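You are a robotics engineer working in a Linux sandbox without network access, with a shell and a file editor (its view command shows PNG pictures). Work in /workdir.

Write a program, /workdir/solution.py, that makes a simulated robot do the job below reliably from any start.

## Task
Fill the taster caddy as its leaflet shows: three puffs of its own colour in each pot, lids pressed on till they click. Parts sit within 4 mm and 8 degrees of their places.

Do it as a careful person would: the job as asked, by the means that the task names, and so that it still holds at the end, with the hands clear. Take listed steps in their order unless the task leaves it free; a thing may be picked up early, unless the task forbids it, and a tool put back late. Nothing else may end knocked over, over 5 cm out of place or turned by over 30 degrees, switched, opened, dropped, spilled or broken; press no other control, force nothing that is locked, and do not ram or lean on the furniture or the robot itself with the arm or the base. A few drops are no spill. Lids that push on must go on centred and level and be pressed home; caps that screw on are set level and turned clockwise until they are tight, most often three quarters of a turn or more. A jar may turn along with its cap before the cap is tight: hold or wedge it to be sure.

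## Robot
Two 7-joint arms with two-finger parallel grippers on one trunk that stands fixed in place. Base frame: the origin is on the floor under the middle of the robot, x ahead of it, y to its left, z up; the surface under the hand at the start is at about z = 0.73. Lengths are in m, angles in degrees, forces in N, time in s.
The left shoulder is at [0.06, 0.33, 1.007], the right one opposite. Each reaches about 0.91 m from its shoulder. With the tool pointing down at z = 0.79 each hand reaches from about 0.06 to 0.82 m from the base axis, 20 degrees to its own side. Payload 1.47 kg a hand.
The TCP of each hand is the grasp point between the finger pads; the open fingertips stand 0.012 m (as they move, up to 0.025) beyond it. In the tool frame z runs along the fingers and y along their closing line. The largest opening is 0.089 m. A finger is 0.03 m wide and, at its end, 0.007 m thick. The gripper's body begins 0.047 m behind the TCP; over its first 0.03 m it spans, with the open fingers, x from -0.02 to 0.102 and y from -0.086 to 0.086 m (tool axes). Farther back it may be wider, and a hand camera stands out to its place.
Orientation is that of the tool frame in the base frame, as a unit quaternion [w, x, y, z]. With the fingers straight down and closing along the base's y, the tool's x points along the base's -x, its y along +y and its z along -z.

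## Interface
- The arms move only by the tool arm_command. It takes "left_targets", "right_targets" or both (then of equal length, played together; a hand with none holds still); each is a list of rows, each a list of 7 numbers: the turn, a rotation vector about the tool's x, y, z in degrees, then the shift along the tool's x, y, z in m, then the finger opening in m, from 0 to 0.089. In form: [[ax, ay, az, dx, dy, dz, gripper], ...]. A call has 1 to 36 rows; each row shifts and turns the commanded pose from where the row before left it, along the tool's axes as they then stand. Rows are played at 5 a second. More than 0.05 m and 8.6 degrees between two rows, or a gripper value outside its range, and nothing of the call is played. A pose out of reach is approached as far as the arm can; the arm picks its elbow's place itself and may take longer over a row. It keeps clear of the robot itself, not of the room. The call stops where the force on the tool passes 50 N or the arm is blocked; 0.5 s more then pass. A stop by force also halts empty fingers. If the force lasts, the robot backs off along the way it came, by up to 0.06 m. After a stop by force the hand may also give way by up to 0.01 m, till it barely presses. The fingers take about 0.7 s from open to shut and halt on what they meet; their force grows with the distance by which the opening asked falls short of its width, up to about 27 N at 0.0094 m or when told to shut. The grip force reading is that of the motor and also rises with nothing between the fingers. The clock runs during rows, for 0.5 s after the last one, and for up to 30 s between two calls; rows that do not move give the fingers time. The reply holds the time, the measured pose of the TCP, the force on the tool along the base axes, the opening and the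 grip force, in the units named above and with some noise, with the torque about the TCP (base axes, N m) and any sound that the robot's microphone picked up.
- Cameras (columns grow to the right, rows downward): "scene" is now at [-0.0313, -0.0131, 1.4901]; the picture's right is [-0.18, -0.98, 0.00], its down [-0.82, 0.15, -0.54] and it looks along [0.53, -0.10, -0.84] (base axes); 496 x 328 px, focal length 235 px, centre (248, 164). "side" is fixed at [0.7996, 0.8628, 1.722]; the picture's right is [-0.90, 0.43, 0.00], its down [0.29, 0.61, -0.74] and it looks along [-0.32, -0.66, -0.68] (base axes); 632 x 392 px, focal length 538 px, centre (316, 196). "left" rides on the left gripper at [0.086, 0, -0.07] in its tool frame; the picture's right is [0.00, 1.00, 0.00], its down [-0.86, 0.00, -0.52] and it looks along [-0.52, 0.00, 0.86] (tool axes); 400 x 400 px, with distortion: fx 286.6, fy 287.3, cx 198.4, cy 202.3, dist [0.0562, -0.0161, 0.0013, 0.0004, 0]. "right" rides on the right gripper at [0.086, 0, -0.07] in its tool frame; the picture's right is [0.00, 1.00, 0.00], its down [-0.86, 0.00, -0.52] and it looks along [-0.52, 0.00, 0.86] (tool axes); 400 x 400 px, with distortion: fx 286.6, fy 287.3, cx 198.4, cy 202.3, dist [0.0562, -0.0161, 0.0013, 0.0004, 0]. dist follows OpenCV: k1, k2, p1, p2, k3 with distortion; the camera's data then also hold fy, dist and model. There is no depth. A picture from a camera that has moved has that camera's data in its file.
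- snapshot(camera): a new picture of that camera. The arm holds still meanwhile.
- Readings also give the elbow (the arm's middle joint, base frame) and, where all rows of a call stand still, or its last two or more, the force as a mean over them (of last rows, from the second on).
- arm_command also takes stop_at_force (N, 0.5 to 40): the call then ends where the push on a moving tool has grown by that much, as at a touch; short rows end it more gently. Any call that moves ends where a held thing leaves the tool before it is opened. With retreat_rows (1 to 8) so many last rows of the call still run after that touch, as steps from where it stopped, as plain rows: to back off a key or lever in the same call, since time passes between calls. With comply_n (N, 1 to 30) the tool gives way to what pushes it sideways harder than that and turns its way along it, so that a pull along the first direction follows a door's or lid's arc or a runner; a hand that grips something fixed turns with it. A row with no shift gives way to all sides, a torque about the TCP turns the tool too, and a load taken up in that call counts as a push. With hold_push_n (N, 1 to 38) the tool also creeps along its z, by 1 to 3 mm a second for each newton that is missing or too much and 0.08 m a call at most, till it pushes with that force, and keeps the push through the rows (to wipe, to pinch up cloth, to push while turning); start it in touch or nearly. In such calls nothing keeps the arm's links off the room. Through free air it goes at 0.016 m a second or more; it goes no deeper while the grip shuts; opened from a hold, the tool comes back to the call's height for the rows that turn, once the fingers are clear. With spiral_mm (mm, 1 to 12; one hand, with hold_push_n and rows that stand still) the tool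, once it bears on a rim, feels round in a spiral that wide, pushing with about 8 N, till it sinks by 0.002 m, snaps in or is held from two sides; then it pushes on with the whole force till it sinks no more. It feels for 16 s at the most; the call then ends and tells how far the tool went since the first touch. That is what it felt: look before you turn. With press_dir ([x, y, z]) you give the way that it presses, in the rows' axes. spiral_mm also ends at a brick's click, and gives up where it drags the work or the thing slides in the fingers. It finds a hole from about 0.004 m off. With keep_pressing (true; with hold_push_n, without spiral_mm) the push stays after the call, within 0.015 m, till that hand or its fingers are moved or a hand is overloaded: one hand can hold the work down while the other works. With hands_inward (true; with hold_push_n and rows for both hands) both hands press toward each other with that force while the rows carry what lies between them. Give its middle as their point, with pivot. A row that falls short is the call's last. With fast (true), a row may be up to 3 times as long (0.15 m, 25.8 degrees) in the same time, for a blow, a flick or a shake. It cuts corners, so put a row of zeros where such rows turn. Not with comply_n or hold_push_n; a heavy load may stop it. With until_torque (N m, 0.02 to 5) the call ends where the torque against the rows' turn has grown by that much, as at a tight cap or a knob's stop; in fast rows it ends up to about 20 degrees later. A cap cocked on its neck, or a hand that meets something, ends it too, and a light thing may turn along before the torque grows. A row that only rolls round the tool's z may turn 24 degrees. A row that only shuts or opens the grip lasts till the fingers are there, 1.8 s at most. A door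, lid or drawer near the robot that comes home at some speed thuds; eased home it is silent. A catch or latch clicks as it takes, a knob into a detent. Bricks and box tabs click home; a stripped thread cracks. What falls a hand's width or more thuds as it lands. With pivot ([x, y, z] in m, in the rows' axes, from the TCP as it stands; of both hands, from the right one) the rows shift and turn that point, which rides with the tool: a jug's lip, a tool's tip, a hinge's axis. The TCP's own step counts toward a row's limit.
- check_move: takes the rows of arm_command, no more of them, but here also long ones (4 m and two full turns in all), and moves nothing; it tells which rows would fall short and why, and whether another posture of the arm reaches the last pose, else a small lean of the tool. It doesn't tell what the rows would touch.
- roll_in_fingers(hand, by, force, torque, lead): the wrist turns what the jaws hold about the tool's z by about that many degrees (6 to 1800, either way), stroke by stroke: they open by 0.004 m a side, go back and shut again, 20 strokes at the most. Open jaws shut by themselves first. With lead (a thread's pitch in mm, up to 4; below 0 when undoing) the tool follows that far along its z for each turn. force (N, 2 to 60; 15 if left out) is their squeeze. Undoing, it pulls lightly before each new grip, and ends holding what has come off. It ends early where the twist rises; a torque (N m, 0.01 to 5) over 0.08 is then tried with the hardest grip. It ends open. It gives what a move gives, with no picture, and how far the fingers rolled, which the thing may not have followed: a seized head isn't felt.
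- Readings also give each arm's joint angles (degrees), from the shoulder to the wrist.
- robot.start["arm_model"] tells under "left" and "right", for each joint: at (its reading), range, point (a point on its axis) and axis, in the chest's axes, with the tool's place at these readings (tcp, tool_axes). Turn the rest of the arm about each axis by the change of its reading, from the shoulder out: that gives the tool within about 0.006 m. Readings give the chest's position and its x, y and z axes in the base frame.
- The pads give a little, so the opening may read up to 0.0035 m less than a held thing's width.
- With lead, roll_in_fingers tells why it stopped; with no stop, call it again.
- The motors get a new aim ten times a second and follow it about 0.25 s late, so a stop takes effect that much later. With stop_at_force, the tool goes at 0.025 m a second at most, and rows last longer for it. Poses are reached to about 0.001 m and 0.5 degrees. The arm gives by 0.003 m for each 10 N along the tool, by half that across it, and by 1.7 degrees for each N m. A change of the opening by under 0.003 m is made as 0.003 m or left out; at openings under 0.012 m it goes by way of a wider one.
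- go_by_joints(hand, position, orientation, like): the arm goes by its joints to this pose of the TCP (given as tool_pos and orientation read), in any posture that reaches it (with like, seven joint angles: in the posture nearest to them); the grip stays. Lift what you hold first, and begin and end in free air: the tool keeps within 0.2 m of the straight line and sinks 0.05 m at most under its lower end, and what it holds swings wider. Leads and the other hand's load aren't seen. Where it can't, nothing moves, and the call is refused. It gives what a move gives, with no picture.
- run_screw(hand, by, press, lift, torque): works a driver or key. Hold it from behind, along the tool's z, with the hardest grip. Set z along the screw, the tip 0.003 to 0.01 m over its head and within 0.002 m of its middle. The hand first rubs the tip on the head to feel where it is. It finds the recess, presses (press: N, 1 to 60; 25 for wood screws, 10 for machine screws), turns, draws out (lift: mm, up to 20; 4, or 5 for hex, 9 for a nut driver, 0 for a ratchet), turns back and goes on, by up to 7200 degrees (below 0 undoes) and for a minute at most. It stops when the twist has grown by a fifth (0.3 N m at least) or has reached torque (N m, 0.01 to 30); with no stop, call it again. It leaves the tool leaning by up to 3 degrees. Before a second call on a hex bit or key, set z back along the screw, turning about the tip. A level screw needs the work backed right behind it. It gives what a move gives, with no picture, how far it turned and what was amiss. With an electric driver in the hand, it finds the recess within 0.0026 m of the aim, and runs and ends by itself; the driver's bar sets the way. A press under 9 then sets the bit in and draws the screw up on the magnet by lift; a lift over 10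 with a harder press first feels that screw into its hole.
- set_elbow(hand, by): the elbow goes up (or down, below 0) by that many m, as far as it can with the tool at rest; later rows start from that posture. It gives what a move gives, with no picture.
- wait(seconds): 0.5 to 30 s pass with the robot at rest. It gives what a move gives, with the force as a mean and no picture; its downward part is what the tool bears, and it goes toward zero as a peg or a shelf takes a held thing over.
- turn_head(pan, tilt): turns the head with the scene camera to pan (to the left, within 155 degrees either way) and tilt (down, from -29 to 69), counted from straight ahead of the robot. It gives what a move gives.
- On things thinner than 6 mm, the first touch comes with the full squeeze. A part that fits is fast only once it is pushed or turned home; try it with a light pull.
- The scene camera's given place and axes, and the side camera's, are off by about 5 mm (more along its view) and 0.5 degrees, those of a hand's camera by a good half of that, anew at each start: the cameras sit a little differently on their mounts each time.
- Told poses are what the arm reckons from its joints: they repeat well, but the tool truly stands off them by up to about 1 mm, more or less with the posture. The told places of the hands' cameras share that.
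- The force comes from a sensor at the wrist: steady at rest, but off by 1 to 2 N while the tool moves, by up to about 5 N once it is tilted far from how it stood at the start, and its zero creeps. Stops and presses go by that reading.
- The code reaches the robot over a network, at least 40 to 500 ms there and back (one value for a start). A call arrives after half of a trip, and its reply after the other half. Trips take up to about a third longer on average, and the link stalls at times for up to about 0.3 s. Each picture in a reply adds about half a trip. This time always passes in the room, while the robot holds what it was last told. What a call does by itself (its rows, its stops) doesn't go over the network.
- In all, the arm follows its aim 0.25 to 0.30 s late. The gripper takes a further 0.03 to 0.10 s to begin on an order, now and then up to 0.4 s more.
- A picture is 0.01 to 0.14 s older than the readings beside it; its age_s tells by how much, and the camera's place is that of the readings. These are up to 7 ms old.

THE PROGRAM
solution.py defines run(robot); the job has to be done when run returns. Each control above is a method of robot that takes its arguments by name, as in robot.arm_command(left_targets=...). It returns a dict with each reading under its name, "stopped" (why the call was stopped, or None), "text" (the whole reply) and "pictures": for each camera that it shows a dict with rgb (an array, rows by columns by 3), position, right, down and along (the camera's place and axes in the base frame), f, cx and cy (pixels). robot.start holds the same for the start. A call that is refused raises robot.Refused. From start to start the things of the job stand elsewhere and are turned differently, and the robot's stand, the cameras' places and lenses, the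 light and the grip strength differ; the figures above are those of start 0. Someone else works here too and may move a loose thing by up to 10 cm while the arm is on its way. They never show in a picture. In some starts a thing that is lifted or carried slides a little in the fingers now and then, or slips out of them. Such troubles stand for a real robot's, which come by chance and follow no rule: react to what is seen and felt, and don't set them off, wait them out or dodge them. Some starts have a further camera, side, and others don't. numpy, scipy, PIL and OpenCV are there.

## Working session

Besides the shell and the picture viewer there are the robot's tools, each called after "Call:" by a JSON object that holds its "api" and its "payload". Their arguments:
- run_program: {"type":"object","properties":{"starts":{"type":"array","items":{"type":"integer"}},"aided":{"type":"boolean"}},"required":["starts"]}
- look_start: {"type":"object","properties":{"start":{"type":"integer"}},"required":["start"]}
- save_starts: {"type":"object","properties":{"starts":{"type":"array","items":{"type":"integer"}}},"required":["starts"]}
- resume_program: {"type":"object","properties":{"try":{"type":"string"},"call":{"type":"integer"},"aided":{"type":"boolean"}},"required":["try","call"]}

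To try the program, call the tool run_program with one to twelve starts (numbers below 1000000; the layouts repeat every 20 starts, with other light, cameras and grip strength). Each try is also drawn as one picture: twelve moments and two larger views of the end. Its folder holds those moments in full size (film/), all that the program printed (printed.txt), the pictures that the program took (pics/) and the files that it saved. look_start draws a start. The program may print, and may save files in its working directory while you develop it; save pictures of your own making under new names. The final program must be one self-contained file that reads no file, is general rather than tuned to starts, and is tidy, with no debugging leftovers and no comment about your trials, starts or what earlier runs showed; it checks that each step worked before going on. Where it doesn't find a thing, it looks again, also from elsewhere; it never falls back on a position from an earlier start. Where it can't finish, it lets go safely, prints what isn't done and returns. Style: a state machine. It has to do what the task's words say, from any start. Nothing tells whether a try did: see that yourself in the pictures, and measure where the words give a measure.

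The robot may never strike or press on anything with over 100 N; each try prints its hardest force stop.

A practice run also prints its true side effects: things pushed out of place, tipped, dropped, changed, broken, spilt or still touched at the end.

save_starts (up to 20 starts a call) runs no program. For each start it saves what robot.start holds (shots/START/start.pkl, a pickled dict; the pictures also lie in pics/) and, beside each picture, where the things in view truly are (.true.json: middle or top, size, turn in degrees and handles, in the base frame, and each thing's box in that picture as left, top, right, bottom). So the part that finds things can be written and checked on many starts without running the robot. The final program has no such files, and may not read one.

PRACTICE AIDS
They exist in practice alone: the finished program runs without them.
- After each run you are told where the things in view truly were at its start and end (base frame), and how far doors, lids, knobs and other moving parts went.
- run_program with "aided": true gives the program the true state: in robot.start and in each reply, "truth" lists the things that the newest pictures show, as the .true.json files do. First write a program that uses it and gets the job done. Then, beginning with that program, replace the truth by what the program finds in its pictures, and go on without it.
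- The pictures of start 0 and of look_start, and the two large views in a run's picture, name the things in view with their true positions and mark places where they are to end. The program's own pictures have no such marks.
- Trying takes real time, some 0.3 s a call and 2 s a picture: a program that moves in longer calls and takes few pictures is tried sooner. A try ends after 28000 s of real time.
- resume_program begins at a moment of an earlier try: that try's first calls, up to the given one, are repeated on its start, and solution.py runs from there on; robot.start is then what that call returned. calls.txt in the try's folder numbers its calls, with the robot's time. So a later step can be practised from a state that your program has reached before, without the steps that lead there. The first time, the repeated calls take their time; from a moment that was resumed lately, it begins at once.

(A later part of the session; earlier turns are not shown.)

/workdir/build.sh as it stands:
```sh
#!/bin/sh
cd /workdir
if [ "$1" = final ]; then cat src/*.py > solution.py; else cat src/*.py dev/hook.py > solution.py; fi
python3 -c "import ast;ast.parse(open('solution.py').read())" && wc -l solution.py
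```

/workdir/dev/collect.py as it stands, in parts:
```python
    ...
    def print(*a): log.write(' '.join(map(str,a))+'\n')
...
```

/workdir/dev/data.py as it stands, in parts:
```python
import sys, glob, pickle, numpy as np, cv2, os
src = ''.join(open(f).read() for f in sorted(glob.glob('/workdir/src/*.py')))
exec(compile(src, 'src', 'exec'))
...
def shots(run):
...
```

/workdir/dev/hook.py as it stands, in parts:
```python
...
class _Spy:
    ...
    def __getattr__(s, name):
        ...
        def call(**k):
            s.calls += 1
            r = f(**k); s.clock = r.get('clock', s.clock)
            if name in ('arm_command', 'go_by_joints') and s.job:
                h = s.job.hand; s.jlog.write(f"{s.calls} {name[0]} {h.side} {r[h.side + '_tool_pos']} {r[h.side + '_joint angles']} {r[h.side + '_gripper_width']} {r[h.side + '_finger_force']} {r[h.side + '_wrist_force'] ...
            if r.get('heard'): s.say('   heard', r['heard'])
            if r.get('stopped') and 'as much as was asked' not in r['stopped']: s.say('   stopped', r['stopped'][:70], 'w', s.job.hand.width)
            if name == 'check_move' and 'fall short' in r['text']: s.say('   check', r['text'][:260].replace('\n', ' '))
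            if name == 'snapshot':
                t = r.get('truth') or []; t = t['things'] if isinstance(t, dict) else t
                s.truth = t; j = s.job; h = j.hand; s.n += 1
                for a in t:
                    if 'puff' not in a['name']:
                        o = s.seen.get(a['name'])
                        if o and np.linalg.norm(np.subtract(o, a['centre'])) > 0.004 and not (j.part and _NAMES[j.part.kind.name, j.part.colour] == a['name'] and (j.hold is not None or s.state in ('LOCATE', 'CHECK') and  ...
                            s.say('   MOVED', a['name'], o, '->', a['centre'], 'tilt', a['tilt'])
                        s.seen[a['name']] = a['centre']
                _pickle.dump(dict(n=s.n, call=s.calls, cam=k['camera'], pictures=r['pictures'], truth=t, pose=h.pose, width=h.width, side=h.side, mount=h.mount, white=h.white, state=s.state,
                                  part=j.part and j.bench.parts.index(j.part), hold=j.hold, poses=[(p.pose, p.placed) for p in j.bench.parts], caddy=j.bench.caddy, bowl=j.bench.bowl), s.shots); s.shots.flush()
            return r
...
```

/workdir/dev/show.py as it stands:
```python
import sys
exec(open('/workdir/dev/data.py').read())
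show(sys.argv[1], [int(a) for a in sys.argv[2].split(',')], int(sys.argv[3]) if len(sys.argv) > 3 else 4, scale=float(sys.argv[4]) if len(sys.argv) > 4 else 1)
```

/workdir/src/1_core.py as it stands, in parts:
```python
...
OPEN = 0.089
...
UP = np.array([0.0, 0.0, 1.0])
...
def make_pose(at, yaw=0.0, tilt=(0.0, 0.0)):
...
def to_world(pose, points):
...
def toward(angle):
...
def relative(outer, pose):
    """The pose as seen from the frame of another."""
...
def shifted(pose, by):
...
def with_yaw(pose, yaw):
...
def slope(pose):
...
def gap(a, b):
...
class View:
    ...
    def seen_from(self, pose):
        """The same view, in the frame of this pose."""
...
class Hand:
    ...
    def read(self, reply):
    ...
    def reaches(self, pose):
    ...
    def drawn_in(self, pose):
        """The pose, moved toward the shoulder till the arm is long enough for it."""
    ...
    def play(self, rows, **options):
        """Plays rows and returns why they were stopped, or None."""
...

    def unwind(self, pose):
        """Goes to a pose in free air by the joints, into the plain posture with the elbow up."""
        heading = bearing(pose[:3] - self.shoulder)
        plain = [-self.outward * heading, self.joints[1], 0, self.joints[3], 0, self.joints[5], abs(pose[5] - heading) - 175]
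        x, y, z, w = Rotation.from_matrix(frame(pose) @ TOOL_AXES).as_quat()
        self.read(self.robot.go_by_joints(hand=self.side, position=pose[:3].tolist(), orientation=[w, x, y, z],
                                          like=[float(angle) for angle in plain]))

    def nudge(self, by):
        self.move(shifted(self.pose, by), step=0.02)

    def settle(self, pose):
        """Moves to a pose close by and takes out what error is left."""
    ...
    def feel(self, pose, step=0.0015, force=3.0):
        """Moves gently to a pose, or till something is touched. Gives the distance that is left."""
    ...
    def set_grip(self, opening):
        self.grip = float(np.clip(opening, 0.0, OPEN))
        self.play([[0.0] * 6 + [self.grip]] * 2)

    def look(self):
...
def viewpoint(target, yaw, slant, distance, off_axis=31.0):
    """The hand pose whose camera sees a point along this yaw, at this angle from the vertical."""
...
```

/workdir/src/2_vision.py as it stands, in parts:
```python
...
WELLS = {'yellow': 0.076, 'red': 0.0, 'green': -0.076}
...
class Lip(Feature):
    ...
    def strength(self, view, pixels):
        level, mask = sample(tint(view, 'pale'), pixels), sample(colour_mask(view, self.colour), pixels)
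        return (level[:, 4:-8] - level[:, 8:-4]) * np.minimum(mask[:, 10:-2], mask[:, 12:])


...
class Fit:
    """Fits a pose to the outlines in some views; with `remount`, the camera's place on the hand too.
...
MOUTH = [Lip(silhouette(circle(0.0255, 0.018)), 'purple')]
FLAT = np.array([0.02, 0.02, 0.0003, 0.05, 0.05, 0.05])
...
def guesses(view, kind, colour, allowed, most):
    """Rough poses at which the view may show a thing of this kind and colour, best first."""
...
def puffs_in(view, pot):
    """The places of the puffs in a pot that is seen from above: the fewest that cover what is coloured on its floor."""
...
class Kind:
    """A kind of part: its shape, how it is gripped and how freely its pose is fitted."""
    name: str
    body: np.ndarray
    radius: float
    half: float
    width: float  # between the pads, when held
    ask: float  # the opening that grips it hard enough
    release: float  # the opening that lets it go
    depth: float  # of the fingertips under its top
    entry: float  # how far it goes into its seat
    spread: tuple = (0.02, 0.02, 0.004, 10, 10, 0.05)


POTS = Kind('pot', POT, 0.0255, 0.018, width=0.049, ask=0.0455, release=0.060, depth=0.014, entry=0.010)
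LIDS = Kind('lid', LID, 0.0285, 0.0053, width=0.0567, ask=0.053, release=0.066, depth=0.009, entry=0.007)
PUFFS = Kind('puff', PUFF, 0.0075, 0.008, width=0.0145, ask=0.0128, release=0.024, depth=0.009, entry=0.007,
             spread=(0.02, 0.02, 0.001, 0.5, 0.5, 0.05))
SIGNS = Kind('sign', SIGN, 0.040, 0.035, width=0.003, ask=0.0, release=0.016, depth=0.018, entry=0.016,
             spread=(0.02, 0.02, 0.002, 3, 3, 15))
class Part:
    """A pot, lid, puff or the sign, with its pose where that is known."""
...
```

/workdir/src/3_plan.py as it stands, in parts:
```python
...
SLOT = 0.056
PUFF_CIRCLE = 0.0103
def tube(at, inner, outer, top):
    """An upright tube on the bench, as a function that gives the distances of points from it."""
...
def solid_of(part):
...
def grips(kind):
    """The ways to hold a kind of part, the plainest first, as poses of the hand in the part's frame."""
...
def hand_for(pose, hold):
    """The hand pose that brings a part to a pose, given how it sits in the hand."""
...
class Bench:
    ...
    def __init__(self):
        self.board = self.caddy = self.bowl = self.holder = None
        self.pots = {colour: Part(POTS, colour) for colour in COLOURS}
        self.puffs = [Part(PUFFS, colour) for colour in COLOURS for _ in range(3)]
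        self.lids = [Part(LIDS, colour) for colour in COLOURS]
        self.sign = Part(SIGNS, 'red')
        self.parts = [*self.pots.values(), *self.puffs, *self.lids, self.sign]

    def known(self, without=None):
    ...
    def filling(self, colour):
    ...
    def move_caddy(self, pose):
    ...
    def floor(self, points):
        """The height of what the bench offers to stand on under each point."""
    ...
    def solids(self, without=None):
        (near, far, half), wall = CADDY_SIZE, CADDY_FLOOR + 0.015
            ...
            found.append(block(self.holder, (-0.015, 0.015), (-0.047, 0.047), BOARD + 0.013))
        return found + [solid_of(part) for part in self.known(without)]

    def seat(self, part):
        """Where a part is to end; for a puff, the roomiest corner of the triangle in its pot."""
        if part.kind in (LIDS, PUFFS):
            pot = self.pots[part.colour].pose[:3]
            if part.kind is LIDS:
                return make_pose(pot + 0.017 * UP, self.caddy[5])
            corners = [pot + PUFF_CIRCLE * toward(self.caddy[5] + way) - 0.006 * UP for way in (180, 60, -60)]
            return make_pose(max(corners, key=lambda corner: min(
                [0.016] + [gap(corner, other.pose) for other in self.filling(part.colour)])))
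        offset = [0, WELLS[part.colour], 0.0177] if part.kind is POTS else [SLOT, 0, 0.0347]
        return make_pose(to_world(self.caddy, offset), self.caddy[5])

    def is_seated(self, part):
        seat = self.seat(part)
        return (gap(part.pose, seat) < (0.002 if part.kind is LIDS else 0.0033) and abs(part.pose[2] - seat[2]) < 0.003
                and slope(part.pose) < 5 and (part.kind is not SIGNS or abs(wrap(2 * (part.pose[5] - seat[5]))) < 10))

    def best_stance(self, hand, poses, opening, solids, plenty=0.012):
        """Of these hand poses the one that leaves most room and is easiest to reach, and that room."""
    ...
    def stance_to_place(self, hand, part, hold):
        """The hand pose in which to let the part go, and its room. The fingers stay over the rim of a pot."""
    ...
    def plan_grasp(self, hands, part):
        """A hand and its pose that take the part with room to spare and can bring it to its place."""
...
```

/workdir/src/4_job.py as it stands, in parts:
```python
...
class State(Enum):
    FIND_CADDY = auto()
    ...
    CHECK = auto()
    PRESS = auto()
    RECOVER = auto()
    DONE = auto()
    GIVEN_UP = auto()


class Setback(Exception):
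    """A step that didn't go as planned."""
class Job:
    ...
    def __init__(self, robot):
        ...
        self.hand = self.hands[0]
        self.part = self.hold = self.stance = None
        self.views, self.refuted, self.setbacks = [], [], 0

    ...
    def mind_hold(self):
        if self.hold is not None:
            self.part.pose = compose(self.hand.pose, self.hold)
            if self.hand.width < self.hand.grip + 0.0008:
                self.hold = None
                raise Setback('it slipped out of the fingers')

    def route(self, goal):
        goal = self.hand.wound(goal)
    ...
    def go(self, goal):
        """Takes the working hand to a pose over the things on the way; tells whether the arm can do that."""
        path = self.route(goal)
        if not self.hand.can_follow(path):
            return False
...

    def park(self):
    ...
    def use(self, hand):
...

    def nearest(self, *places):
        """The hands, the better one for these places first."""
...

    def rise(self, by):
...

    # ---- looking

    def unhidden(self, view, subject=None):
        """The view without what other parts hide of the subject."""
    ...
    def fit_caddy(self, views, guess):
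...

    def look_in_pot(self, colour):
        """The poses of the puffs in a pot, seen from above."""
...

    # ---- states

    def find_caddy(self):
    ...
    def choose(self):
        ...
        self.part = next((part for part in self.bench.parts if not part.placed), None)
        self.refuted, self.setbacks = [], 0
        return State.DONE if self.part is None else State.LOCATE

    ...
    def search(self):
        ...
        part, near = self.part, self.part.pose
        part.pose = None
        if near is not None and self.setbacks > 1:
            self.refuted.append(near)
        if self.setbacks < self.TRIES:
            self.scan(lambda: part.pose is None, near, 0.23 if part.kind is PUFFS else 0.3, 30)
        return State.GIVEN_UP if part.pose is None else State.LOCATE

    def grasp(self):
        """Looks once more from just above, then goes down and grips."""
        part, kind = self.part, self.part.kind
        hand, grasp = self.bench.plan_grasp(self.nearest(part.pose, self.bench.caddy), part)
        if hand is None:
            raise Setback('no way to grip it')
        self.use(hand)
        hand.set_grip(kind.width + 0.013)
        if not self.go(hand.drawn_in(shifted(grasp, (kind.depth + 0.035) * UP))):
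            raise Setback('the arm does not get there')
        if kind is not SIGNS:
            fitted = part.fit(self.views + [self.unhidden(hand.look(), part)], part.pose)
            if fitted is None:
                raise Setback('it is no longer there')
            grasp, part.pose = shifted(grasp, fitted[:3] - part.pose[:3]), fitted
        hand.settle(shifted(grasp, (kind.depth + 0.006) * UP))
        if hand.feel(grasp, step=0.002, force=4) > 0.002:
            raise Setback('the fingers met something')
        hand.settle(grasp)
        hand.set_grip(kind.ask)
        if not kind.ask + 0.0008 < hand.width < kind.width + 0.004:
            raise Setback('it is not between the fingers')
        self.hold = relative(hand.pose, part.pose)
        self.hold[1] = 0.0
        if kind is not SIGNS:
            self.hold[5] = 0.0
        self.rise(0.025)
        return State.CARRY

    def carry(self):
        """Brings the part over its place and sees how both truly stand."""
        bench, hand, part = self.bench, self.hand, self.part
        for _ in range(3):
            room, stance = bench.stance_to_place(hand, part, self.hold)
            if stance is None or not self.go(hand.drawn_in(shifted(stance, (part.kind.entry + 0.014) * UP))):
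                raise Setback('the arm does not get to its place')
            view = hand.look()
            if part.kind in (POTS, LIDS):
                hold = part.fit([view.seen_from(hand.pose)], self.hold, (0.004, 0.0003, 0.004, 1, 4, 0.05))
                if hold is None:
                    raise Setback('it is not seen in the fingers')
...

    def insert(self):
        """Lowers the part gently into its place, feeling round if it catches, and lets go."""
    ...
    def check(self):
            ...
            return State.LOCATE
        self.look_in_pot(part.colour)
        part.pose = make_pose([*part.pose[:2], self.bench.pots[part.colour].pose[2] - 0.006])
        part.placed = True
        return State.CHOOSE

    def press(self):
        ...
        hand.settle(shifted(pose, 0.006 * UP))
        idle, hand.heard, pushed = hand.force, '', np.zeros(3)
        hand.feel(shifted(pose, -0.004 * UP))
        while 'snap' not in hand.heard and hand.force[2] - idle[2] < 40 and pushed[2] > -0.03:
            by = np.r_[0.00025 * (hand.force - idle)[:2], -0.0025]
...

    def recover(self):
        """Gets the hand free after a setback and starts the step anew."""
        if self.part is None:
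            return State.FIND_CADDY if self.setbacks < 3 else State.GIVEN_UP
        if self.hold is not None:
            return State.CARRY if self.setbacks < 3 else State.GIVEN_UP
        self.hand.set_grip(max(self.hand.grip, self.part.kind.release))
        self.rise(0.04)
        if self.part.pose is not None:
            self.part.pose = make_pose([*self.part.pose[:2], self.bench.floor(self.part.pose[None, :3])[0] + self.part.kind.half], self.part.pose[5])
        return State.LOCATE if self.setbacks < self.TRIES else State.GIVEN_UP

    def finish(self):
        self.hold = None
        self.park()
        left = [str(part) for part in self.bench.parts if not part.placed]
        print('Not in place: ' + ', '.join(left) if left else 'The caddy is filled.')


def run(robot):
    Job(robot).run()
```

View /tmp/v/m.png

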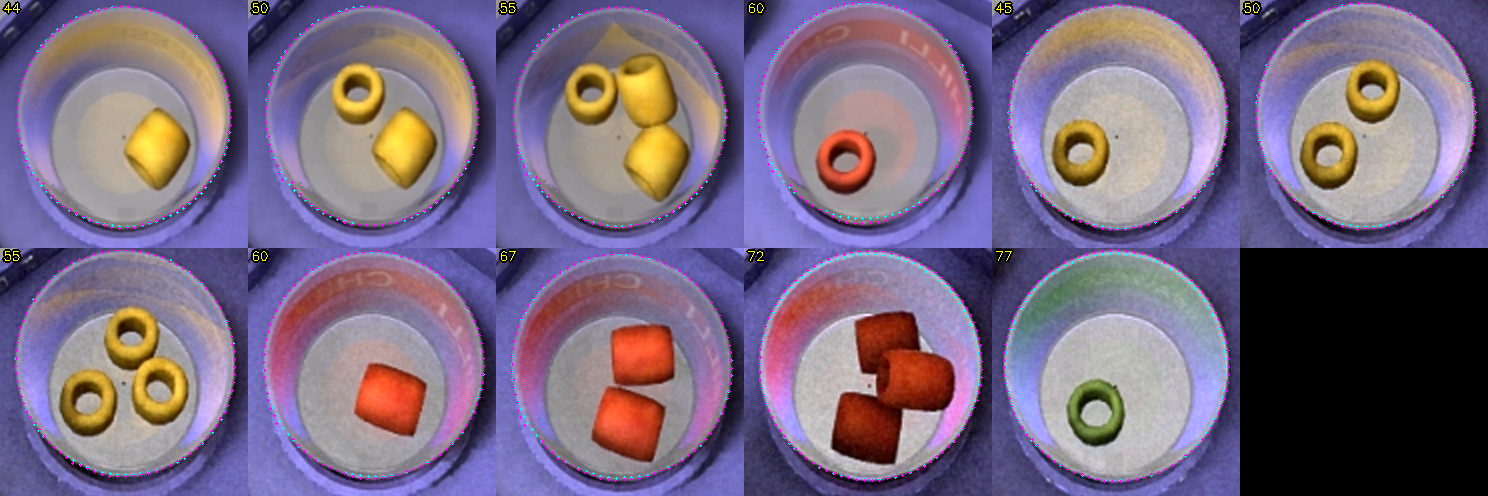

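```bash
cd /workdir && python3 - <<'E'
import re
def sub(path, old, new):
    s=open(path).read(); assert s.count(old)==1, (path, old[:60], s.count(old)); open(path,'w').write(s.replace(old,new))
C,V,P,J='src/1_core.py','src/2_vision.py','src/3_plan.py','src/4_job.py'
s=open(C).read()
a=s.index('    def unwind'); b=s.index('    def nudge')
s=s[:a]+'''    def lift_elbow(self):
        """Brings back up an elbow that has swung out, where the joints soon meet their limits."""
        if min(abs(self.joints[1]), abs(self.joints[2])) > 45:
            self.read(self.robot.set_elbow(hand=self.side, by=0.3))

'''+s[b:]
open(C,'w').write(s)
sub(C,'''        self.grip = float(np.clip(opening, 0.0, OPEN))
        self.play([[0.0] * 6 + [self.grip]] * 2)
''','''        """Moves the fingers and waits till they are there or have halted."""
        self.grip = float(opening)
        for wait in range(3):
            before = self.width
            self.play([[0.0] * 6 + [self.grip]] * 2)
            if abs(self.width - self.grip) < 0.001 or (wait and abs(self.width - before) < 0.001):
                return

    def holds(self):
        return self.width > 0.0015 and self.squeeze > 1.6
''')
sub(V,"* np.minimum(mask[:, 10:-2], mask[:, 12:])","* (0.2 + np.minimum(mask[:, 10:-2], mask[:, 12:]))")
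sub(V,"    ask: float  # the opening that grips it hard enough\n","    asks: tuple  # the openings to try in turn, till one grips it\n")
sub(V,"ask=0.0455","asks=(0.0455,)"); sub(V,"ask=0.053","asks=(0.053,)"); sub(V,"ask=0.0,","asks=(0.0,),")
sub(V,"""ask=0.0128, release=0.024, depth=0.009, entry=0.007,
             spread""","""asks=(0.0175, 0.0158, 0.0142, 0.0128), release=0.024,
             depth=0.011, entry=0.005, spread""")
sub(P,"        self.sign = Part(SIGNS, 'red')\n","        self.sign = Part(SIGNS, 'red')\n        self.strays = []\n")
sub(P,"        return found + [solid_of(part)","        found += [tube(pose, -1, 0.009, pose[2] + PUFFS.half) for pose in self.strays]\n        return found + [solid_of(part)")
s=open(P).read()
a=s.index('    def seat'); b=s.index('    def is_seated')
s=s[:a]+'''    def seat(self, part):
        """Where a part is to end."""
        if part.kind is PUFFS:
            return make_pose(self.room_in_pot(part.colour))
        if part.kind is LIDS:
            return make_pose(self.pots[part.colour].pose[:3] + 0.017 * UP, self.caddy[5])
        offset = [0, WELLS[part.colour], 0.0177] if part.kind is POTS else [SLOT, 0, 0.0347]
        return make_pose(to_world(self.caddy, offset), self.caddy[5])

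    def room_in_pot(self, colour):
        """The place for the next puff that leaves most room for all three; the leaflet's triangle where it is free."""
        pot, inside = self.pots[colour].pose[:3], [puff.pose for puff in self.filling(colour)]
        places = [pot + PUFF_CIRCLE * toward(self.caddy[5] + way + turn) - 0.006 * UP
                  for turn in range(0, 120, 20) for way in (180, 60, -60)]
        return max(itertools.combinations(places, 3 - len(inside)), key=lambda new: min(
            [0.016] + [gap(*pair) for pair in (*itertools.combinations(new, 2), *itertools.product(new, inside))]))[0]

'''+s[b:]
open(P,'w').write(s)

sub(J,"    PRESS = auto()\n    RECOVER = auto()\n","    PRESS = auto()\n    RECOVER = auto()\n    PUT_BACK = auto()\n")
sub(J,"self.part = self.hold = self.stance = None","self.part = self.hold = self.taken_at = self.stance = None")
sub(J,"if self.hand.width < self.hand.grip + 0.0008:","if not self.hand.holds():")
sub(J,"""        path = self.route(goal)
        if not self.hand.can_follow""","""        self.hand.lift_elbow()
        path = self.route(goal)
        if not self.hand.can_follow""")
s=open(J).read()
a=s.index('    def look_in_pot'); b=s.index('    # ---- states')
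s=s[:a]+'''    def look_in_pot(self, colour, yaw):
        """Sees from above how a pot stands and where the puffs in it lie. Gives the view and all their places."""
        pot = self.bench.pots[colour]
        for turn in (0, -40, 40, -80, 80):
            pose = viewpoint(pot.pose, yaw + turn, 14, 0.16, 12)
            if self.hand.reaches(pose) and self.go(pose):
                view = self.hand.look()
                fit = Fit(MOUTH, [view], pot.pose, FLAT, 0.005)
                if fit.support[0] > 0.55:
                    pot.pose, found = fit.pose, puffs_in(view, fit.pose)
                    for puff, place in zip(self.bench.filling(colour), found):
                        puff.pose = place
                    return view, found
        raise Setback('its pot is not seen in the well')

    def mind_slide(self, view):
        """Sees how a pot or a lid sits in the fingers."""
        hold = self.part.fit([view.seen_from(self.hand.pose)], self.hold, (0.004, 0.0003, 0.004, 1, 4, 0.05))
        if hold is None:
            raise Setback('it is not seen in the fingers')
        LOG('   inhand', ((hold - self.hold)[:3] * 1e3).round(1), (hold - self.hold)[3:5].round(1))
        if np.linalg.norm(hold[:3] - self.hold[:3]) > 0.004 or slope(hold - self.hold) > 3:
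            self.hold = hold
        self.mind_hold()

'''+s[b:]
a=s.index('    def grasp'); b=s.index('    def insert')
s=s[:a]+'''    def grasp(self):
        """Looks once more from just above, then goes down and grips."""
        part, kind = self.part, self.part.kind
        beside = tube(part.pose, kind.radius + 0.005, kind.radius + 0.04, np.inf)
        self.bench.strays = [pose for view in self.views if kind is PUFFS
                             for pose in guesses(view, PUFFS, None, lambda centres: beside(centres) < 0, 6)]
        hand, grasp = self.bench.plan_grasp(self.nearest(part.pose, self.bench.caddy), part)
        if hand is None:
            raise Setback('no way to grip it')
        self.use(hand)
        hand.set_grip(kind.width + 0.013)
        if not self.go(hand.drawn_in(shifted(grasp, (kind.depth + 0.035) * UP))):
            raise Setback('the arm does not get there')
        if kind is not SIGNS:
            fitted = part.fit(self.views + [self.unhidden(hand.look(), part)], part.pose)
            if fitted is None:
                raise Setback('it is no longer there')
            grasp, part.pose = shifted(grasp, fitted[:3] - part.pose[:3]), fitted
        hand.settle(shifted(grasp, (kind.depth + 0.006) * UP))
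        if hand.feel(grasp, step=0.002, force=4) > 0.002:
            raise Setback('the fingers met something')
        hand.settle(grasp)
        for ask in kind.asks:
            hand.set_grip(ask)
            if hand.holds() and (ask == kind.asks[-1] or hand.width > ask + 0.0012):
                break
            hand.set_grip(kind.release)
        if not hand.holds() or hand.width > kind.width + 0.007:
            raise Setback('it is not between the fingers')
        self.taken_at, self.hold = part.pose, relative(hand.pose, part.pose)
        self.hold[1] = 0.0
        if kind is not SIGNS:
            self.hold[5] = 0.0
        self.rise(0.025)
        return State.CARRY

    def carry(self):
        """Brings the part over its place and sees how both truly stand."""
        bench, hand, part = self.bench, self.hand, self.part
        for _ in range(3):
            stance = self.hover()
            if part.kind in (POTS, SIGNS):
                view = hand.look()
                caddy = self.fit_caddy([view], bench.caddy)
                if caddy is None:
                    raise Setback('the caddy is not where it was')
                bench.move_caddy(caddy)
            else:
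                view, _ = self.look_in_pot(part.colour, stance[5])
            if part.kind in (POTS, LIDS):
                self.mind_slide(view)
            self.stance = self.hover()
            if gap(self.stance, stance) < 0.004 or part.kind is PUFFS:
                return State.INSERT
        raise Setback('its place does not keep still')

'''+s[b:]
s=s.replace('''    # ---- looking
''','''    def hover(self):
        """Brings the held part to just over its place, and gives the hand's pose for letting it go."""
        _, stance = self.bench.stance_to_place(self.hand, self.part, self.hold)
        if stance is not None:
            above = self.hand.drawn_in(shifted(stance, (self.part.kind.entry + 0.014) * UP))
            if np.abs((above - self.hand.pose) / [0.005, 0.005, 0.005, 3, 3, 3]).max() < 1 or self.go(above):
                return stance
        raise Setback('the arm does not get to its place')

    def let_go(self):
        self.hold = None
        self.hand.set_grip(max(self.hand.grip, self.part.kind.release))
        self.rise(self.part.kind.depth + 0.024)

    # ---- looking
''')
s=s.replace('''                self.hold = None
                hand.set_grip(kind.release)
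                self.rise(kind.depth + 0.024)
''','''                self.let_go()
''')
s=s.replace('''        self.look_in_pot(part.colour)
        part.pose = make_pose([*part.pose[:2], self.bench.pots[part.colour].pose[2] - 0.006])
        part.placed = True
        return State.CHOOSE
''','''        part.pose = None
        for turn in (0, 90):
            _, found = self.look_in_pot(part.colour, self.hand.pose[5] + turn * self.hand.outward)
            if len(found) > len(self.bench.filling(part.colour)):
                part.pose, part.placed = found[-1], True
                return State.CHOOSE
        part.pose = self.bench.seat(part)
        return State.SEARCH
''')
s=s.replace('''        self.refuted, self.setbacks = [], 0
''','''        self.refuted, self.setbacks, self.bench.strays = [], 0, []
        for hand in self.hands:
            hand.heard = ''
''')
s=s.replace("idle, hand.heard, pushed = hand.force, '', np.zeros(3)","idle, pushed = hand.force, np.zeros(3)")
s=s.replace("'snap' not in hand.heard","not self.clicked()")
s=s.replace('''    # ---- states
''','''    def clicked(self):
        return any('snap' in hand.heard for hand in self.hands)

    # ---- states
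''')
a=s.index('    def recover'); b=s.index('    def finish')
s=s[:a]+'''    def recover(self):
        """Gets the hand free after a setback and starts the step anew."""
        part = self.part
        if part is None:
            return State.FIND_CADDY if self.setbacks < 3 else State.GIVEN_UP
        if self.hold is not None:
            return State.CARRY if self.setbacks % 2 and self.setbacks < self.TRIES else State.PUT_BACK
        self.let_go()
        if part.pose is not None:
            part.pose = make_pose([*part.pose[:2], self.bench.floor(part.pose[None, :3])[0] + part.kind.half], part.pose[5])
        return State.LOCATE if self.setbacks < self.TRIES else State.GIVEN_UP

    def put_back(self):
        """Sets the held part down where it was taken."""
        hand, part = self.hand, self.part
        yaws = (0,) if part.kind is SIGNS else range(0, 360, 10)
        poses = [hand_for(with_yaw(self.taken_at, self.taken_at[5] + yaw), self.hold) for yaw in yaws]
        _, pose = self.bench.best_stance(hand, poses, part.kind.release, self.bench.solids(part))
        if pose is None or not self.go(shifted(pose, (part.kind.entry + 0.005) * UP)):
            raise Setback('the arm does not get back')
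        hand.feel(shifted(pose, 0.001 * UP), step=0.001)
        self.mind_hold()
        self.let_go()
        return State.LOCATE if self.setbacks < self.TRIES else State.GIVEN_UP

'''+s[b:]
s=s.replace('''        self.hold = None
        self.park()
''','''        if self.hold is not None:
            self.let_go()
        self.park()
''')
open(J,'w').write(s)
E
sed -i "s/if name in ('arm_command', 'go_by_joints') and s.job/if name in ('arm_command', 'set_elbow') and s.job/" dev/hook.py
./build.sh
```

```text
1409 solution.py
```

```bash
cd /workdir && cat > dev/ed.py <<'E'
C,V,P,J=('/workdir/src/'+n for n in ('1_core.py','2_vision.py','3_plan.py','4_job.py'))
def sub(path, old, new):
    s=open(path).read(); assert s.count(old)==1, (path, old[:60], s.count(old)); open(path,'w').write(s.replace(old,new))
def between(path, start, end, new):
    s=open(path).read(); assert s.count(start)==1,(start,s.count(start)); a=s.index(start); b=s.index(end,a+1); open(path,'w').write(s[:a]+new+s[b:])
E
python3 - <<'E'
exec(open('dev/ed.py').read())
between(J,'    def hover','    def let_go','''    def plan_stance(self):
        """The hand's pose for letting the held part go in its place."""
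        _, stance = self.bench.stance_to_place(self.hand, self.part, self.hold)
        if stance is None:
            raise Setback('its place is out of reach')
        return stance

    def hover(self, stance):
        above = self.hand.drawn_in(shifted(stance, (self.part.kind.entry + 0.014) * UP))
        if np.abs((above - self.hand.pose) / [0.005, 0.005, 0.005, 3, 3, 3]).max() > 1 and not self.go(above):
            raise Setback('the arm does not get to its place')

''')
sub(J,'''            stance = self.hover()
            if part.kind in (POTS, SIGNS):
''','''            stance = self.plan_stance()
            if part.kind in (POTS, SIGNS):
                self.hover(stance)
''')
sub(J,'''            self.stance = self.hover()
            if gap(self.stance, stance) < 0.004 or part.kind is PUFFS:
''','''            self.stance = self.plan_stance()
            if gap(self.stance, stance) < 0.004 or part.kind is PUFFS:
                self.hover(self.stance)
''')
E
./build.sh; cat > dev/sum.sh <<'E'
#!/bin/sh
# summary of runs: dev/sum.sh 018
for d in /workdir/runs/$1_*; do echo "== $(basename $d) $(tail -1 $d/log.txt | cut -c1-60)"; grep -E '!!|MOVED|stopped|   check|Traceback|Error|heard' $d/log.txt | grep -v 'heard snap' | grep -v 'caddy is filled' | cut -c1-${2:-170} | head -${3:-14}; done
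E
chmod +x dev/sum.sh
```

```text
1414 solution.py
```

Call:
{"api": "run_program", "payload": {"starts": [0,3], "aided": true}}

```text
start 0: the program ran to its end; ended at 992 s after 759 calls; force stops 0; side effects: none; picture: runs/018_start0/film.png
truly, at the start (base frame, m): cheese pot middle [0.376, -0.424, 0.753], turned 148.0 degrees; cheese puff middle [0.44, 0.357, 0.75], turned 48.0 degrees; cheese puff middle [0.399, 0.305, 0.75], turned -173.0 degrees; cheese puff middle [0.467, 0.319, 0.75], turned 59.0 degrees; chilli pot middle [0.591, -0.352, 0.756], turned 142.0 degrees; chilli puff middle [0.431, 0.292, 0.75], turned 155.0 degrees; chilli puff middle [0.414, 0.247, 0.75], turned 119.0 degrees; chilli puff middle [0.472, 0.275, 0.75], turned -62.0 degrees; seaweed pot middle [0.383, -0.345, 0.756], turned -90.0 degrees; seaweed puff middle [0.501, 0.344, 0.75], turned 173.0 degrees; seaweed puff middle [0.521, 0.285, 0.75], turned 153.0 degrees; seaweed puff middle [0.48, 0.233, 0.75], turned -161.0 degrees; taster sign middle [0.574, -0.23, 0.773], turned -90.0 degrees; yellow pot lid middle [0.31, -0.02, 0.743], turned -166.0 degrees; red pot lid middle [0.473, -0.192, 0.743], turned 165.0 degrees; green pot lid middle [0.466, -0.354, 0.743], turned -45.0 degrees
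truly, at the end (base frame, m): cheese pot middle [0.475, 0.097, 0.76], turned -137.0 degrees; cheese puff middle [0.481, 0.089, 0.754], turned -40.0 degrees; cheese puff middle [0.465, 0.096, 0.754], turned 51.0 degrees; cheese puff middle [0.48, 0.105, 0.754], turned 53.0 degrees; chilli pot middle [0.475, 0.02, 0.76], turned -178.0 degrees; chilli puff middle [0.485, 0.016, 0.753], turned 47.0 degrees; chilli puff middle [0.471, 0.025, 0.754], turned -68.0 degrees; chilli puff middle [0.472, 0.008, 0.754], turned 177.0 degrees; seaweed pot middle [0.476, -0.056, 0.76], turned -59.0 degrees; seaweed puff middle [0.483, -0.048, 0.754], turned -169.0 degrees; seaweed puff middle [0.464, -0.059, 0.754], turned 7.0 degrees; seaweed puff middle [0.482, -0.063, 0.754], turned 146.0 degrees; taster sign middle [0.574, -0.23, 0.773], turned -90.0 degrees; yellow pot lid middle [0.475, 0.097, 0.775], turned -146.0 degrees; red pot lid middle [0.475, 0.02, 0.775], turned 175.0 degrees; green pot lid middle [0.476, -0.056, 0.775], turned -17.0 degrees
15 of 16

start 3: the program ran to its end; ended at 564 s after 445 calls; force stops 0; side effects: taster puff chilli0 broken; picture: runs/018_start3/film.png
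truly, at the start (base frame, m): cheese pot middle [0.303, -0.138, 0.756], turned 70.0 degrees; cheese puff middle [0.44, 0.457, 0.75], turned 48.0 degrees; cheese puff middle [0.399, 0.405, 0.75], turned -173.0 degrees; cheese puff middle [0.467, 0.419, 0.75], turned 59.0 degrees; chilli pot middle [0.596, -0.208, 0.756], turned 99.0 degrees; chilli puff middle [0.431, 0.392, 0.75], turned 155.0 degrees; chilli puff middle [0.414, 0.347, 0.75], turned 119.0 degrees; chilli puff middle [0.472, 0.375, 0.75], turned -62.0 degrees; seaweed pot middle [0.401, -0.195, 0.756], turned 93.0 degrees; seaweed puff middle [0.501, 0.444, 0.75], turned 173.0 degrees; seaweed puff middle [0.522, 0.385, 0.75], turned 153.0 degrees; seaweed puff middle [0.48, 0.333, 0.75], turned -161.0 degrees; taster sign middle [0.574, -0.13, 0.773], turned -90.0 degrees; yellow pot lid middle [0.424, -0.083, 0.743], turned -11.0 degrees; red pot lid middle [0.52, -0.145, 0.743], turned -174.0 degrees; green pot lid middle [0.483, -0.245, 0.743], turned -90.0 degrees
truly, at the end (base frame, m): cheese pot middle [0.476, 0.196, 0.76], turned 80.0 degrees; cheese puff middle [0.477, 0.19, 0.754], turned -30.0 degrees; cheese puff middle [0.465, 0.199, 0.754], turned 170.0 degrees; cheese puff middle [0.484, 0.205, 0.754], turned 78.0 degrees; chilli pot middle [0.476, 0.12, 0.76], turned 149.0 degrees; chilli puff middle [0.47, 0.127, 0.752], turned -48.0 degrees; chilli puff middle [0.414, 0.347, 0.75], turned 119.0 degrees; chilli puff middle [0.472, 0.375, 0.75], turned -62.0 degrees; seaweed pot middle [0.475, 0.045, 0.76], turned 104.0 degrees; seaweed puff middle [0.501, 0.444, 0.75], turned 173.0 degrees; seaweed puff middle [0.522, 0.385, 0.75], turned 153.0 degrees; seaweed puff middle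 [0.48, 0.333, 0.75], turned -161.0 degrees; taster sign middle [0.574, -0.13, 0.773], turned -90.0 degrees; yellow pot lid middle [0.424, -0.083, 0.743], turned -11.0 degrees; red pot lid middle [0.52, -0.145, 0.743], turned -174.0 degrees; green pot lid middle [0.483, -0.245, 0.743], turned -90.0 degrees
7 of 16
```

```bash
cd /workdir && dev/sum.sh 018 200 24; grep -A16 'locate a red puff' runs/018_start3/log.txt | head -24 | cut -c1-200
```

```text
== 018_start0 [759 992s] end 113 pictures
[66 96s]    MOVED cheese pot [0.376, -0.424, 0.753] -> [0.346, -0.465, 0.748] tilt 0
[66 96s] !! GRASP, the yellow pot: it is no longer there
[257 355s]    stopped stopped in row 2 (left hand): the held thing left the tool; the comman w 0.0236
[504 672s]    stopped stopped in row 2 (left hand): the held thing left the tool; the comman w 0.0236
[721 951s] !! GRASP, the sign: no way to grip it
[726 956s] !! GRASP, the sign: no way to grip it
[731 961s] !! GRASP, the sign: no way to grip it
[736 966s] !! GRASP, the sign: no way to grip it
[741 971s] !! GRASP, the sign: no way to grip it
[746 976s] !! GRASP, the sign: no way to grip it
[751 981s] !! GRASP, the sign: no way to grip it
[756 986s] !! GRASP, the sign: no way to grip it
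[759 992s] !! Not in place: the sign
== 018_start3 [445 564s] end 82 pictures
[331 436s]    stopped stopped in row 2 (left hand): the held thing left the tool; the comman w 0.0236
[334 440s] !! GRASP, a red puff: it is not between the fingers
[394 507s] !! GRASP, a red puff: no way to grip it
[402 515s] !! GRASP, a red puff: no way to grip it
[410 523s] !! GRASP, a red puff: no way to grip it
[418 531s] !! GRASP, a red puff: no way to grip it
[426 539s] !! GRASP, a red puff: no way to grip it
[434 547s] !! GRASP, a red puff: no way to grip it
[442 555s] !! GRASP, a red puff: no way to grip it
[445 564s] !! Not in place: a red puff, a red puff, a green puff, a green puff, a green puff, the yellow lid, the red lid, the green lid, the sign
[315 415s] locate a red puff -> GRASP #59 at [0.4315 0.3909 0.751 ] err [-0.5 -0.1  1. ] tilt 0/0
[322 425s]    feel [0.3 0.5 0.4] f [-0.5 -0.3  0.3]
[331 436s]    stopped stopped in row 2 (left hand): the held thing left the tool; the comman w 0.0236
[334 440s] !! GRASP, a red puff: it is not between the fingers
[336 442s] recover a red puff -> LOCATE #60 
[342 448s] locate a red puff -> GRASP #62 at [0.4309 0.3914 0.7495] err [-1.1  0.4 -0.5] tilt 0/0
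[351 459s]    feel [ 0.9 -0.4  0.6] f [-0.3 -0.6  0.8]
[364 475s] grasp a red puff -> CARRY #63  left hand [ 0. -0. 70.] w 0.0148 hold [  0.2   0.  -22.7] [0.1 0.2 0. ]
[369 480s] carry a red puff -> INSERT #64 at [0.4646 0.12   0.8015] err [-47.4 -32.  -24.5] tilt 0/2 | pot at [0.4753 0.1198 0.7609] err [-0.7 -0.2  0.9] tilt 1/0 left hand [ 0.  0. 40.] w 0.0148 hold
[374 486s]    feel [ 0.2 -0.2  0.1] f [-0.8 -0.4  0.5]
[376 488s] insert a red puff -> CHECK #64 
[379 490s] check a red puff -> CHOOSE #65 IN [-6  7 -8]t90
[385 496s] locate a red puff -> SEARCH #67 at [0.4719 0.3753 0.7502] err [-0.1  0.3  0.2] tilt 0/0
[388 499s] search a red puff -> LOCATE #68 at [0.4131 0.3476 0.75  ] err [-0.9  0.6  0. ] tilt 0/0
[394 507s] locate a red puff -> GRASP #70 at [0.4138 0.3473 0.751 ] err [-0.2  0.3  1. ] tilt 0/0
[394 507s] !! GRASP, a red puff: no way to grip it
[396 510s] recover a red puff -> LOCATE #70 
[402 515s] locate a red puff -> GRASP #72 at [0.4134 0.3468 0.7509] err [-0.6 -0.2  0.9] tilt 0/0
[402 515s] !! GRASP, a red puff: no way to grip it
[404 518s] recover a red puff -> LOCATE #72 
[410 523s] locate a red puff -> GRASP #74 at [0.4134 0.3468 0.7508] err [-0.6 -0.2  0.8] tilt 0/0
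[410 523s] !! GRASP, a red puff: no way to grip it
[412 526s] recover a red puff -> LOCATE #74 
[418 531s] locate a red puff -> GRASP #76 at [0.4134 0.3467 0.7507] err [-0.6 -0.3  0.7] tilt 0/0
```

```bash
cd /workdir && awk '$1>=322 && $1<=336 || $1>=351 && $1<=365' runs/018_start3/joints.txt | sed 's/\[[^]]*\] \[[^]]*\]//' | cut -c1-100; echo; awk '$1>=248 && $1<=260' runs/018_start0/joints.txt | sed 's/\[[^]]*\] \[[^]]*\]//' | cut -c1-100; python3 dev/show.py 018_start3 60,61,62,65,66,67,69,70 4 0.9
```

```text
322 a left  0.0276 0.0 [-0.5, -0.3, 0.3]
323 a left  0.0276 0.1 [-1.0, -0.5, 0.8]
324 a left  0.0276 0.1 [-0.4, -0.3, 0.7]
325 a left  0.0276 0.1 [-0.4, -0.1, 0.7]
326 a left  0.0276 0.0 [-0.7, -0.2, 0.3]
327 a left  0.0176 0.1 [-0.8, -0.3, 0.4]
328 a left  0.0236 0.1 [-0.9, -0.3, 0.4]
329 a left  0.0156 0.7 [-0.8, -0.4, 0.5]
330 a left  0.0236 0.1 [-0.8, -0.4, 0.3]
331 a left  0.0144 0.0 [-0.9, -0.3, 0.6]
332 a left  0.0244 0.0 [-0.7, -0.4, 0.5]
333 a left  0.0132 0.1 [-0.8, -0.2, 0.5]
334 a left  0.0244 0.0 [-0.8, -0.3, 0.4]
335 a left  0.0244 0.1 [-0.7, -0.4, 0.5]
336 a left  0.0244 0.1 [-0.2, -0.7, 0.4]
351 a left  0.0272 0.0 [-0.3, -0.6, 0.8]
352 a left  0.0272 0.2 [-0.6, -0.7, 1.2]
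353 a left  0.0272 0.1 [-0.4, -0.6, 0.7]
354 a left  0.0272 0.0 [-0.1, -0.4, 0.8]
355 a left  0.0272 0.1 [-0.2, -0.4, 0.7]
356 a left  0.0172 0.0 [-0.5, -0.4, 0.6]
357 a left  0.0244 0.0 [-0.5, -0.4, 0.5]
358 a left  0.0164 0.0 [-0.5, -0.4, 0.7]
359 a left  0.0244 0.0 [-0.4, -0.5, 0.5]
360 a left  0.0152 1.8 [-0.4, -0.6, 0.4]
361 a left  0.024 0.0 [-0.4, -0.4, 0.5]
362 a left  0.0148 3.9 [-0.3, -0.4, 0.6]
363 a left  0.0148 3.9 [-0.4, -0.4, 0.5]
364 a left  0.0148 4.8 [-0.1, -0.4, 0.2]

248 a left  0.0276 0.0 [0.6, -0.2, -0.4]
249 a left  0.0276 0.1 [0.2, -0.1, -0.3]
250 a left  0.0276 0.0 [0.2, -0.1, -0.3]
251 a left  0.0276 0.2 [0.4, 0.0, -0.2]
252 a left  0.0276 0.1 [0.2, 0.0, -0.2]
253 a left  0.0177 0.0 [0.1, -0.1, -0.1]
254 a left  0.0236 0.0 [0.3, 0.1, -0.2]
255 a left  0.0155 0.1 [0.2, 0.1, -0.3]
256 a left  0.0236 0.0 [0.2, 0.0, -0.4]
257 a left  0.0143 0.2 [0.2, 0.1, -0.3]
258 a left  0.0245 0.0 [0.2, 0.1, -0.2]
259 a left  0.0139 3.9 [0.2, 0.1, -0.3]
260 a left  0.0139 3.8 [0.2, 0.2, -0.2]
```

View /tmp/v/m.png

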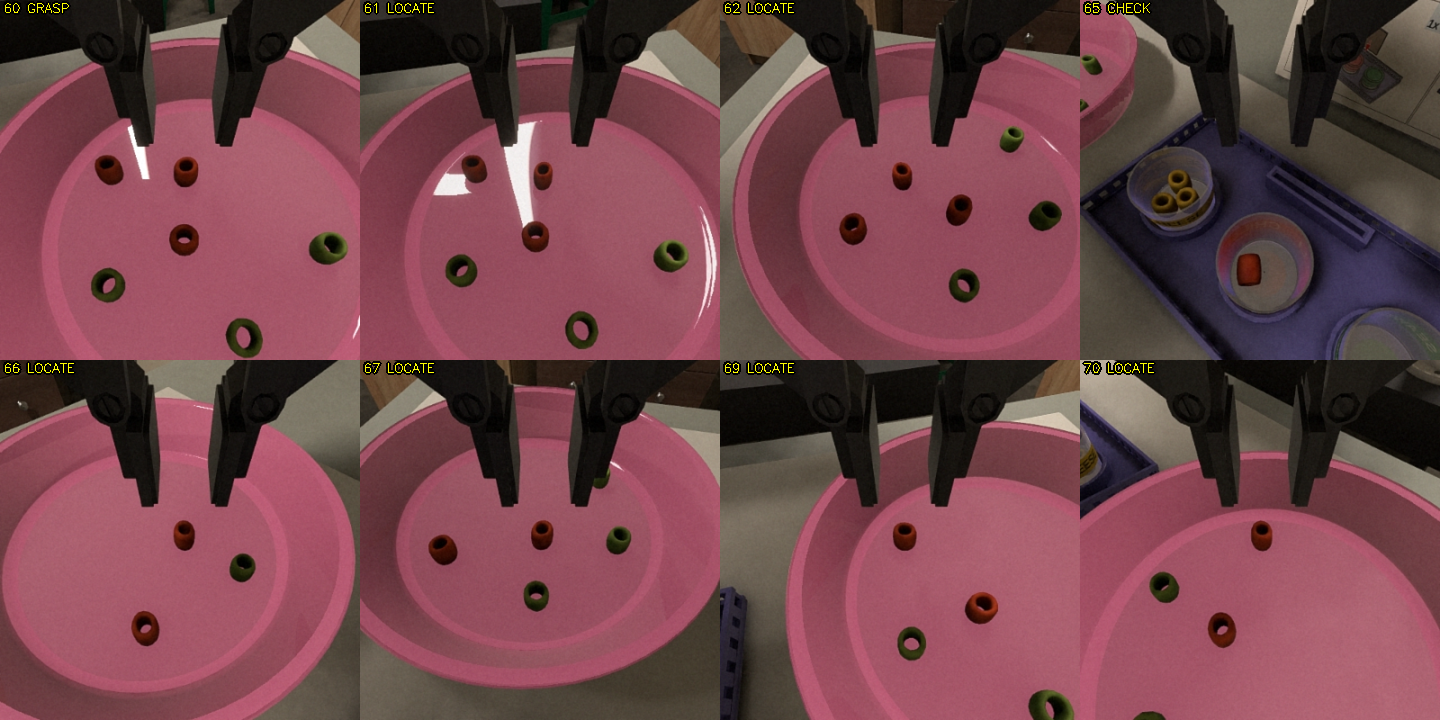

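```bash
cd /workdir && python3 - <<'E'
exec(open('dev/data.py').read())
for r in shots('018_start3'):
    if r['n'] in (59,60,61,62,65):
        print(r['n'],[{k:v for k,v in a.items() if k not in('box','name')} for a in r['truth'] if a['name']=='chilli puff'][0])
E
awk '{print $(NF-4), $(NF-3)}' runs/018_start0/joints.txt | awk '$2>1.5' | sort | uniq -c | awk '{printf "%s/%s ", $2*1000,$3}' | fold -w 200; echo; grep -E 'lid|sign' runs/018_start0/log.txt | grep -v '!!' | cut -c1-230 | head -24
```

```text
59 {'centre': [0.432, 0.391, 0.75], 'size': [0.016, 0.016, 0.016], 'yaw': 155.0, 'tilt': 0, 'foot_top_z': [0.742, 0.758]}
60 {'centre': [0.432, 0.391, 0.75], 'size': [0.016, 0.016, 0.016], 'yaw': 155.0, 'tilt': 0, 'foot_top_z': [0.742, 0.758]}
61 {'centre': [0.432, 0.391, 0.75], 'size': [0.016, 0.016, 0.016], 'yaw': 154.0, 'tilt': 0, 'foot_top_z': [0.742, 0.758]}
62 {'centre': [0.432, 0.391, 0.75], 'size': [0.016, 0.016, 0.016], 'yaw': 154.0, 'tilt': 0, 'foot_top_z': [0.742, 0.758]}
65 {'centre': [0.47, 0.127, 0.752], 'size': [0.016, 0.016, 0.016], 'yaw': -48.0, 'tilt': 90, 'foot_top_z': [0.742, 0.762]}
13.9/3.3 13.9/3.4 13.9/3.5 13.9/3.6 13.9/3.7 13.9/3.8 13.9/3.9 13.9/4.0 13.9/4.1 13.9/4.2 14.3/3.3 14.3/3.4 14.3/3.5 14.3/3.6 14.3/3.8 14.3/4.0 14.3/4.1 14.3/4.2 14.3/4.5 14.3/4.9 14.9/3.3 14.9/3.5 14
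.9/3.6 14.9/3.7 14.9/3.8 14.9/3.9 14.9/4.0 14.9/4.1 14.9/4.2 14.9/4.3 14.9/4.5 14.9/4.6 15.2/2.8 15.2/3.1 15.2/3.2 15.2/4.1 15.2/4.2 15.2/4.3 15.2/4.4 15.2/4.5 15.2/4.6 15.2/4.7 15.2/4.8 15.2/4.9 15.2
/5.0 16.4/2.1 48.7/6.4 48.7/6.6 48.7/6.7 48.7/7.0 48.7/7.1 48.7/7.2 48.7/8.0 48.7/8.3 48.7/8.4 48.7/8.5 48.7/8.6 48.7/8.8 49.3/6.4 49.3/6.7 49.3/6.8 49.3/7.0 49.3/7.2 49.3/8.6 49.3/8.9 56.7/15.8 56.7/
15.9 56.7/16.0 56.7/16.1 56.7/16.2 56.7/16.3 56.7/16.4 56.7/17.7 56.7/17.8 56.7/17.9 56.7/18.0 56.7/18.1 
[572 755s] locate the yellow lid -> GRASP #89 at [ 0.3095 -0.0201  0.7433] err [-0.5 -0.1  0.3] tilt 0/0
[585 774s] grasp the yellow lid -> CARRY #90  left hand [ 0. -0. 20.] w 0.0567 hold [  0.2   0.  -17.4] [-0.2  0.   0. ]
[590 780s] carry the yellow lid -> INSERT #91 at [0.4752 0.0969 0.7989] err [-39.8 -32.1 -31.1] tilt 0/1 | pot at [0.4752 0.0968 0.7604] err [-0.8 -0.2  0.4] tilt 1/0 left hand [ 0. -0. 40.] w 0.0567 hold [  0.2   0.  -17.4] [-0.2
[595 787s] insert the yellow lid -> CHECK #91 
[595 787s] check the yellow lid -> LOCATE #91 at [0.4752 0.0968 0.7774] err [-39.8 -32.2 -52.6] tilt 0/1
[601 794s] locate the yellow lid -> PRESS #93 at [0.4758 0.0963 0.7763] err [-0.2  0.3 -0.7] tilt 1/0
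[612 810s] press the yellow lid -> CHOOSE #93 
[619 821s] locate the red lid -> GRASP #95 at [ 0.4729 -0.192   0.7435] err [-0.1  0.   0.5] tilt 0/0
[635 844s] grasp the red lid -> CARRY #96  right hand [  0.   0. -50.] w 0.0567 hold [  0.1   0.  -18.6] [ 0.1 -0.3  0. ]
[640 848s] carry the red lid -> INSERT #97 at [0.4752 0.0204 0.7981] err [-38.8  32.4 -30.9] tilt 0/2 | pot at [0.475  0.0206 0.7606] err [ 0.  -0.4  0.6] tilt 0/0 right hand [  0.   0. -40.] w 0.0567 hold [  0.1   0.  -18.6] [ 0.
[644 855s] insert the red lid -> CHECK #97 
[644 855s] check the red lid -> LOCATE #97 at [0.475  0.0206 0.7776] err [-39.   32.6 -51.4] tilt 0/2
[650 862s] locate the red lid -> PRESS #99 at [0.4755 0.0205 0.7765] err [-0.5  0.5 -0.5] tilt 1/0
[665 881s] press the red lid -> CHOOSE #99 
[671 889s] locate the green lid -> GRASP #101 at [ 0.466  -0.354   0.7436] err [0.  0.  0.6] tilt 0/0
[687 910s] grasp the green lid -> CARRY #102  right hand [  0.   0. -70.] w 0.0567 hold [  0.1   0.  -18.4] [-0.1 -0.3  0. ]
[692 916s] carry the green lid -> INSERT #103 at [ 0.4769 -0.0552  0.7983] err [-38.1  32.8 -34.7] tilt 0/3 | pot at [ 0.4765 -0.0551  0.7605] err [-0.5 -0.1  0.5] tilt 0/0 right hand [  1.  -0. -40.] w 0.0567 hold [  0.1   0.  -1
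[699 925s] insert the green lid -> CHECK #103 
[699 925s] check the green lid -> LOCATE #103 at [ 0.4765 -0.0551  0.7775] err [-38.5  32.9 -55.5] tilt 0/3
[705 931s] locate the green lid -> PRESS #105 at [ 0.4757 -0.0556  0.7769] err [-0.3  0.4 -0.1] tilt 1/0
[718 949s] press the green lid -> CHOOSE #105 
[721 951s] locate the sign -> GRASP #106 at [ 0.5744 -0.2299  0.7731] err [0.4 0.1 0.1] tilt 2/2
[723 955s] recover the sign -> LOCATE #106 
[726 956s] locate the sign -> GRASP #107 at [ 0.5748 -0.2302  0.7732] err [ 0.8 -0.2  0.2] tilt 2/2
```

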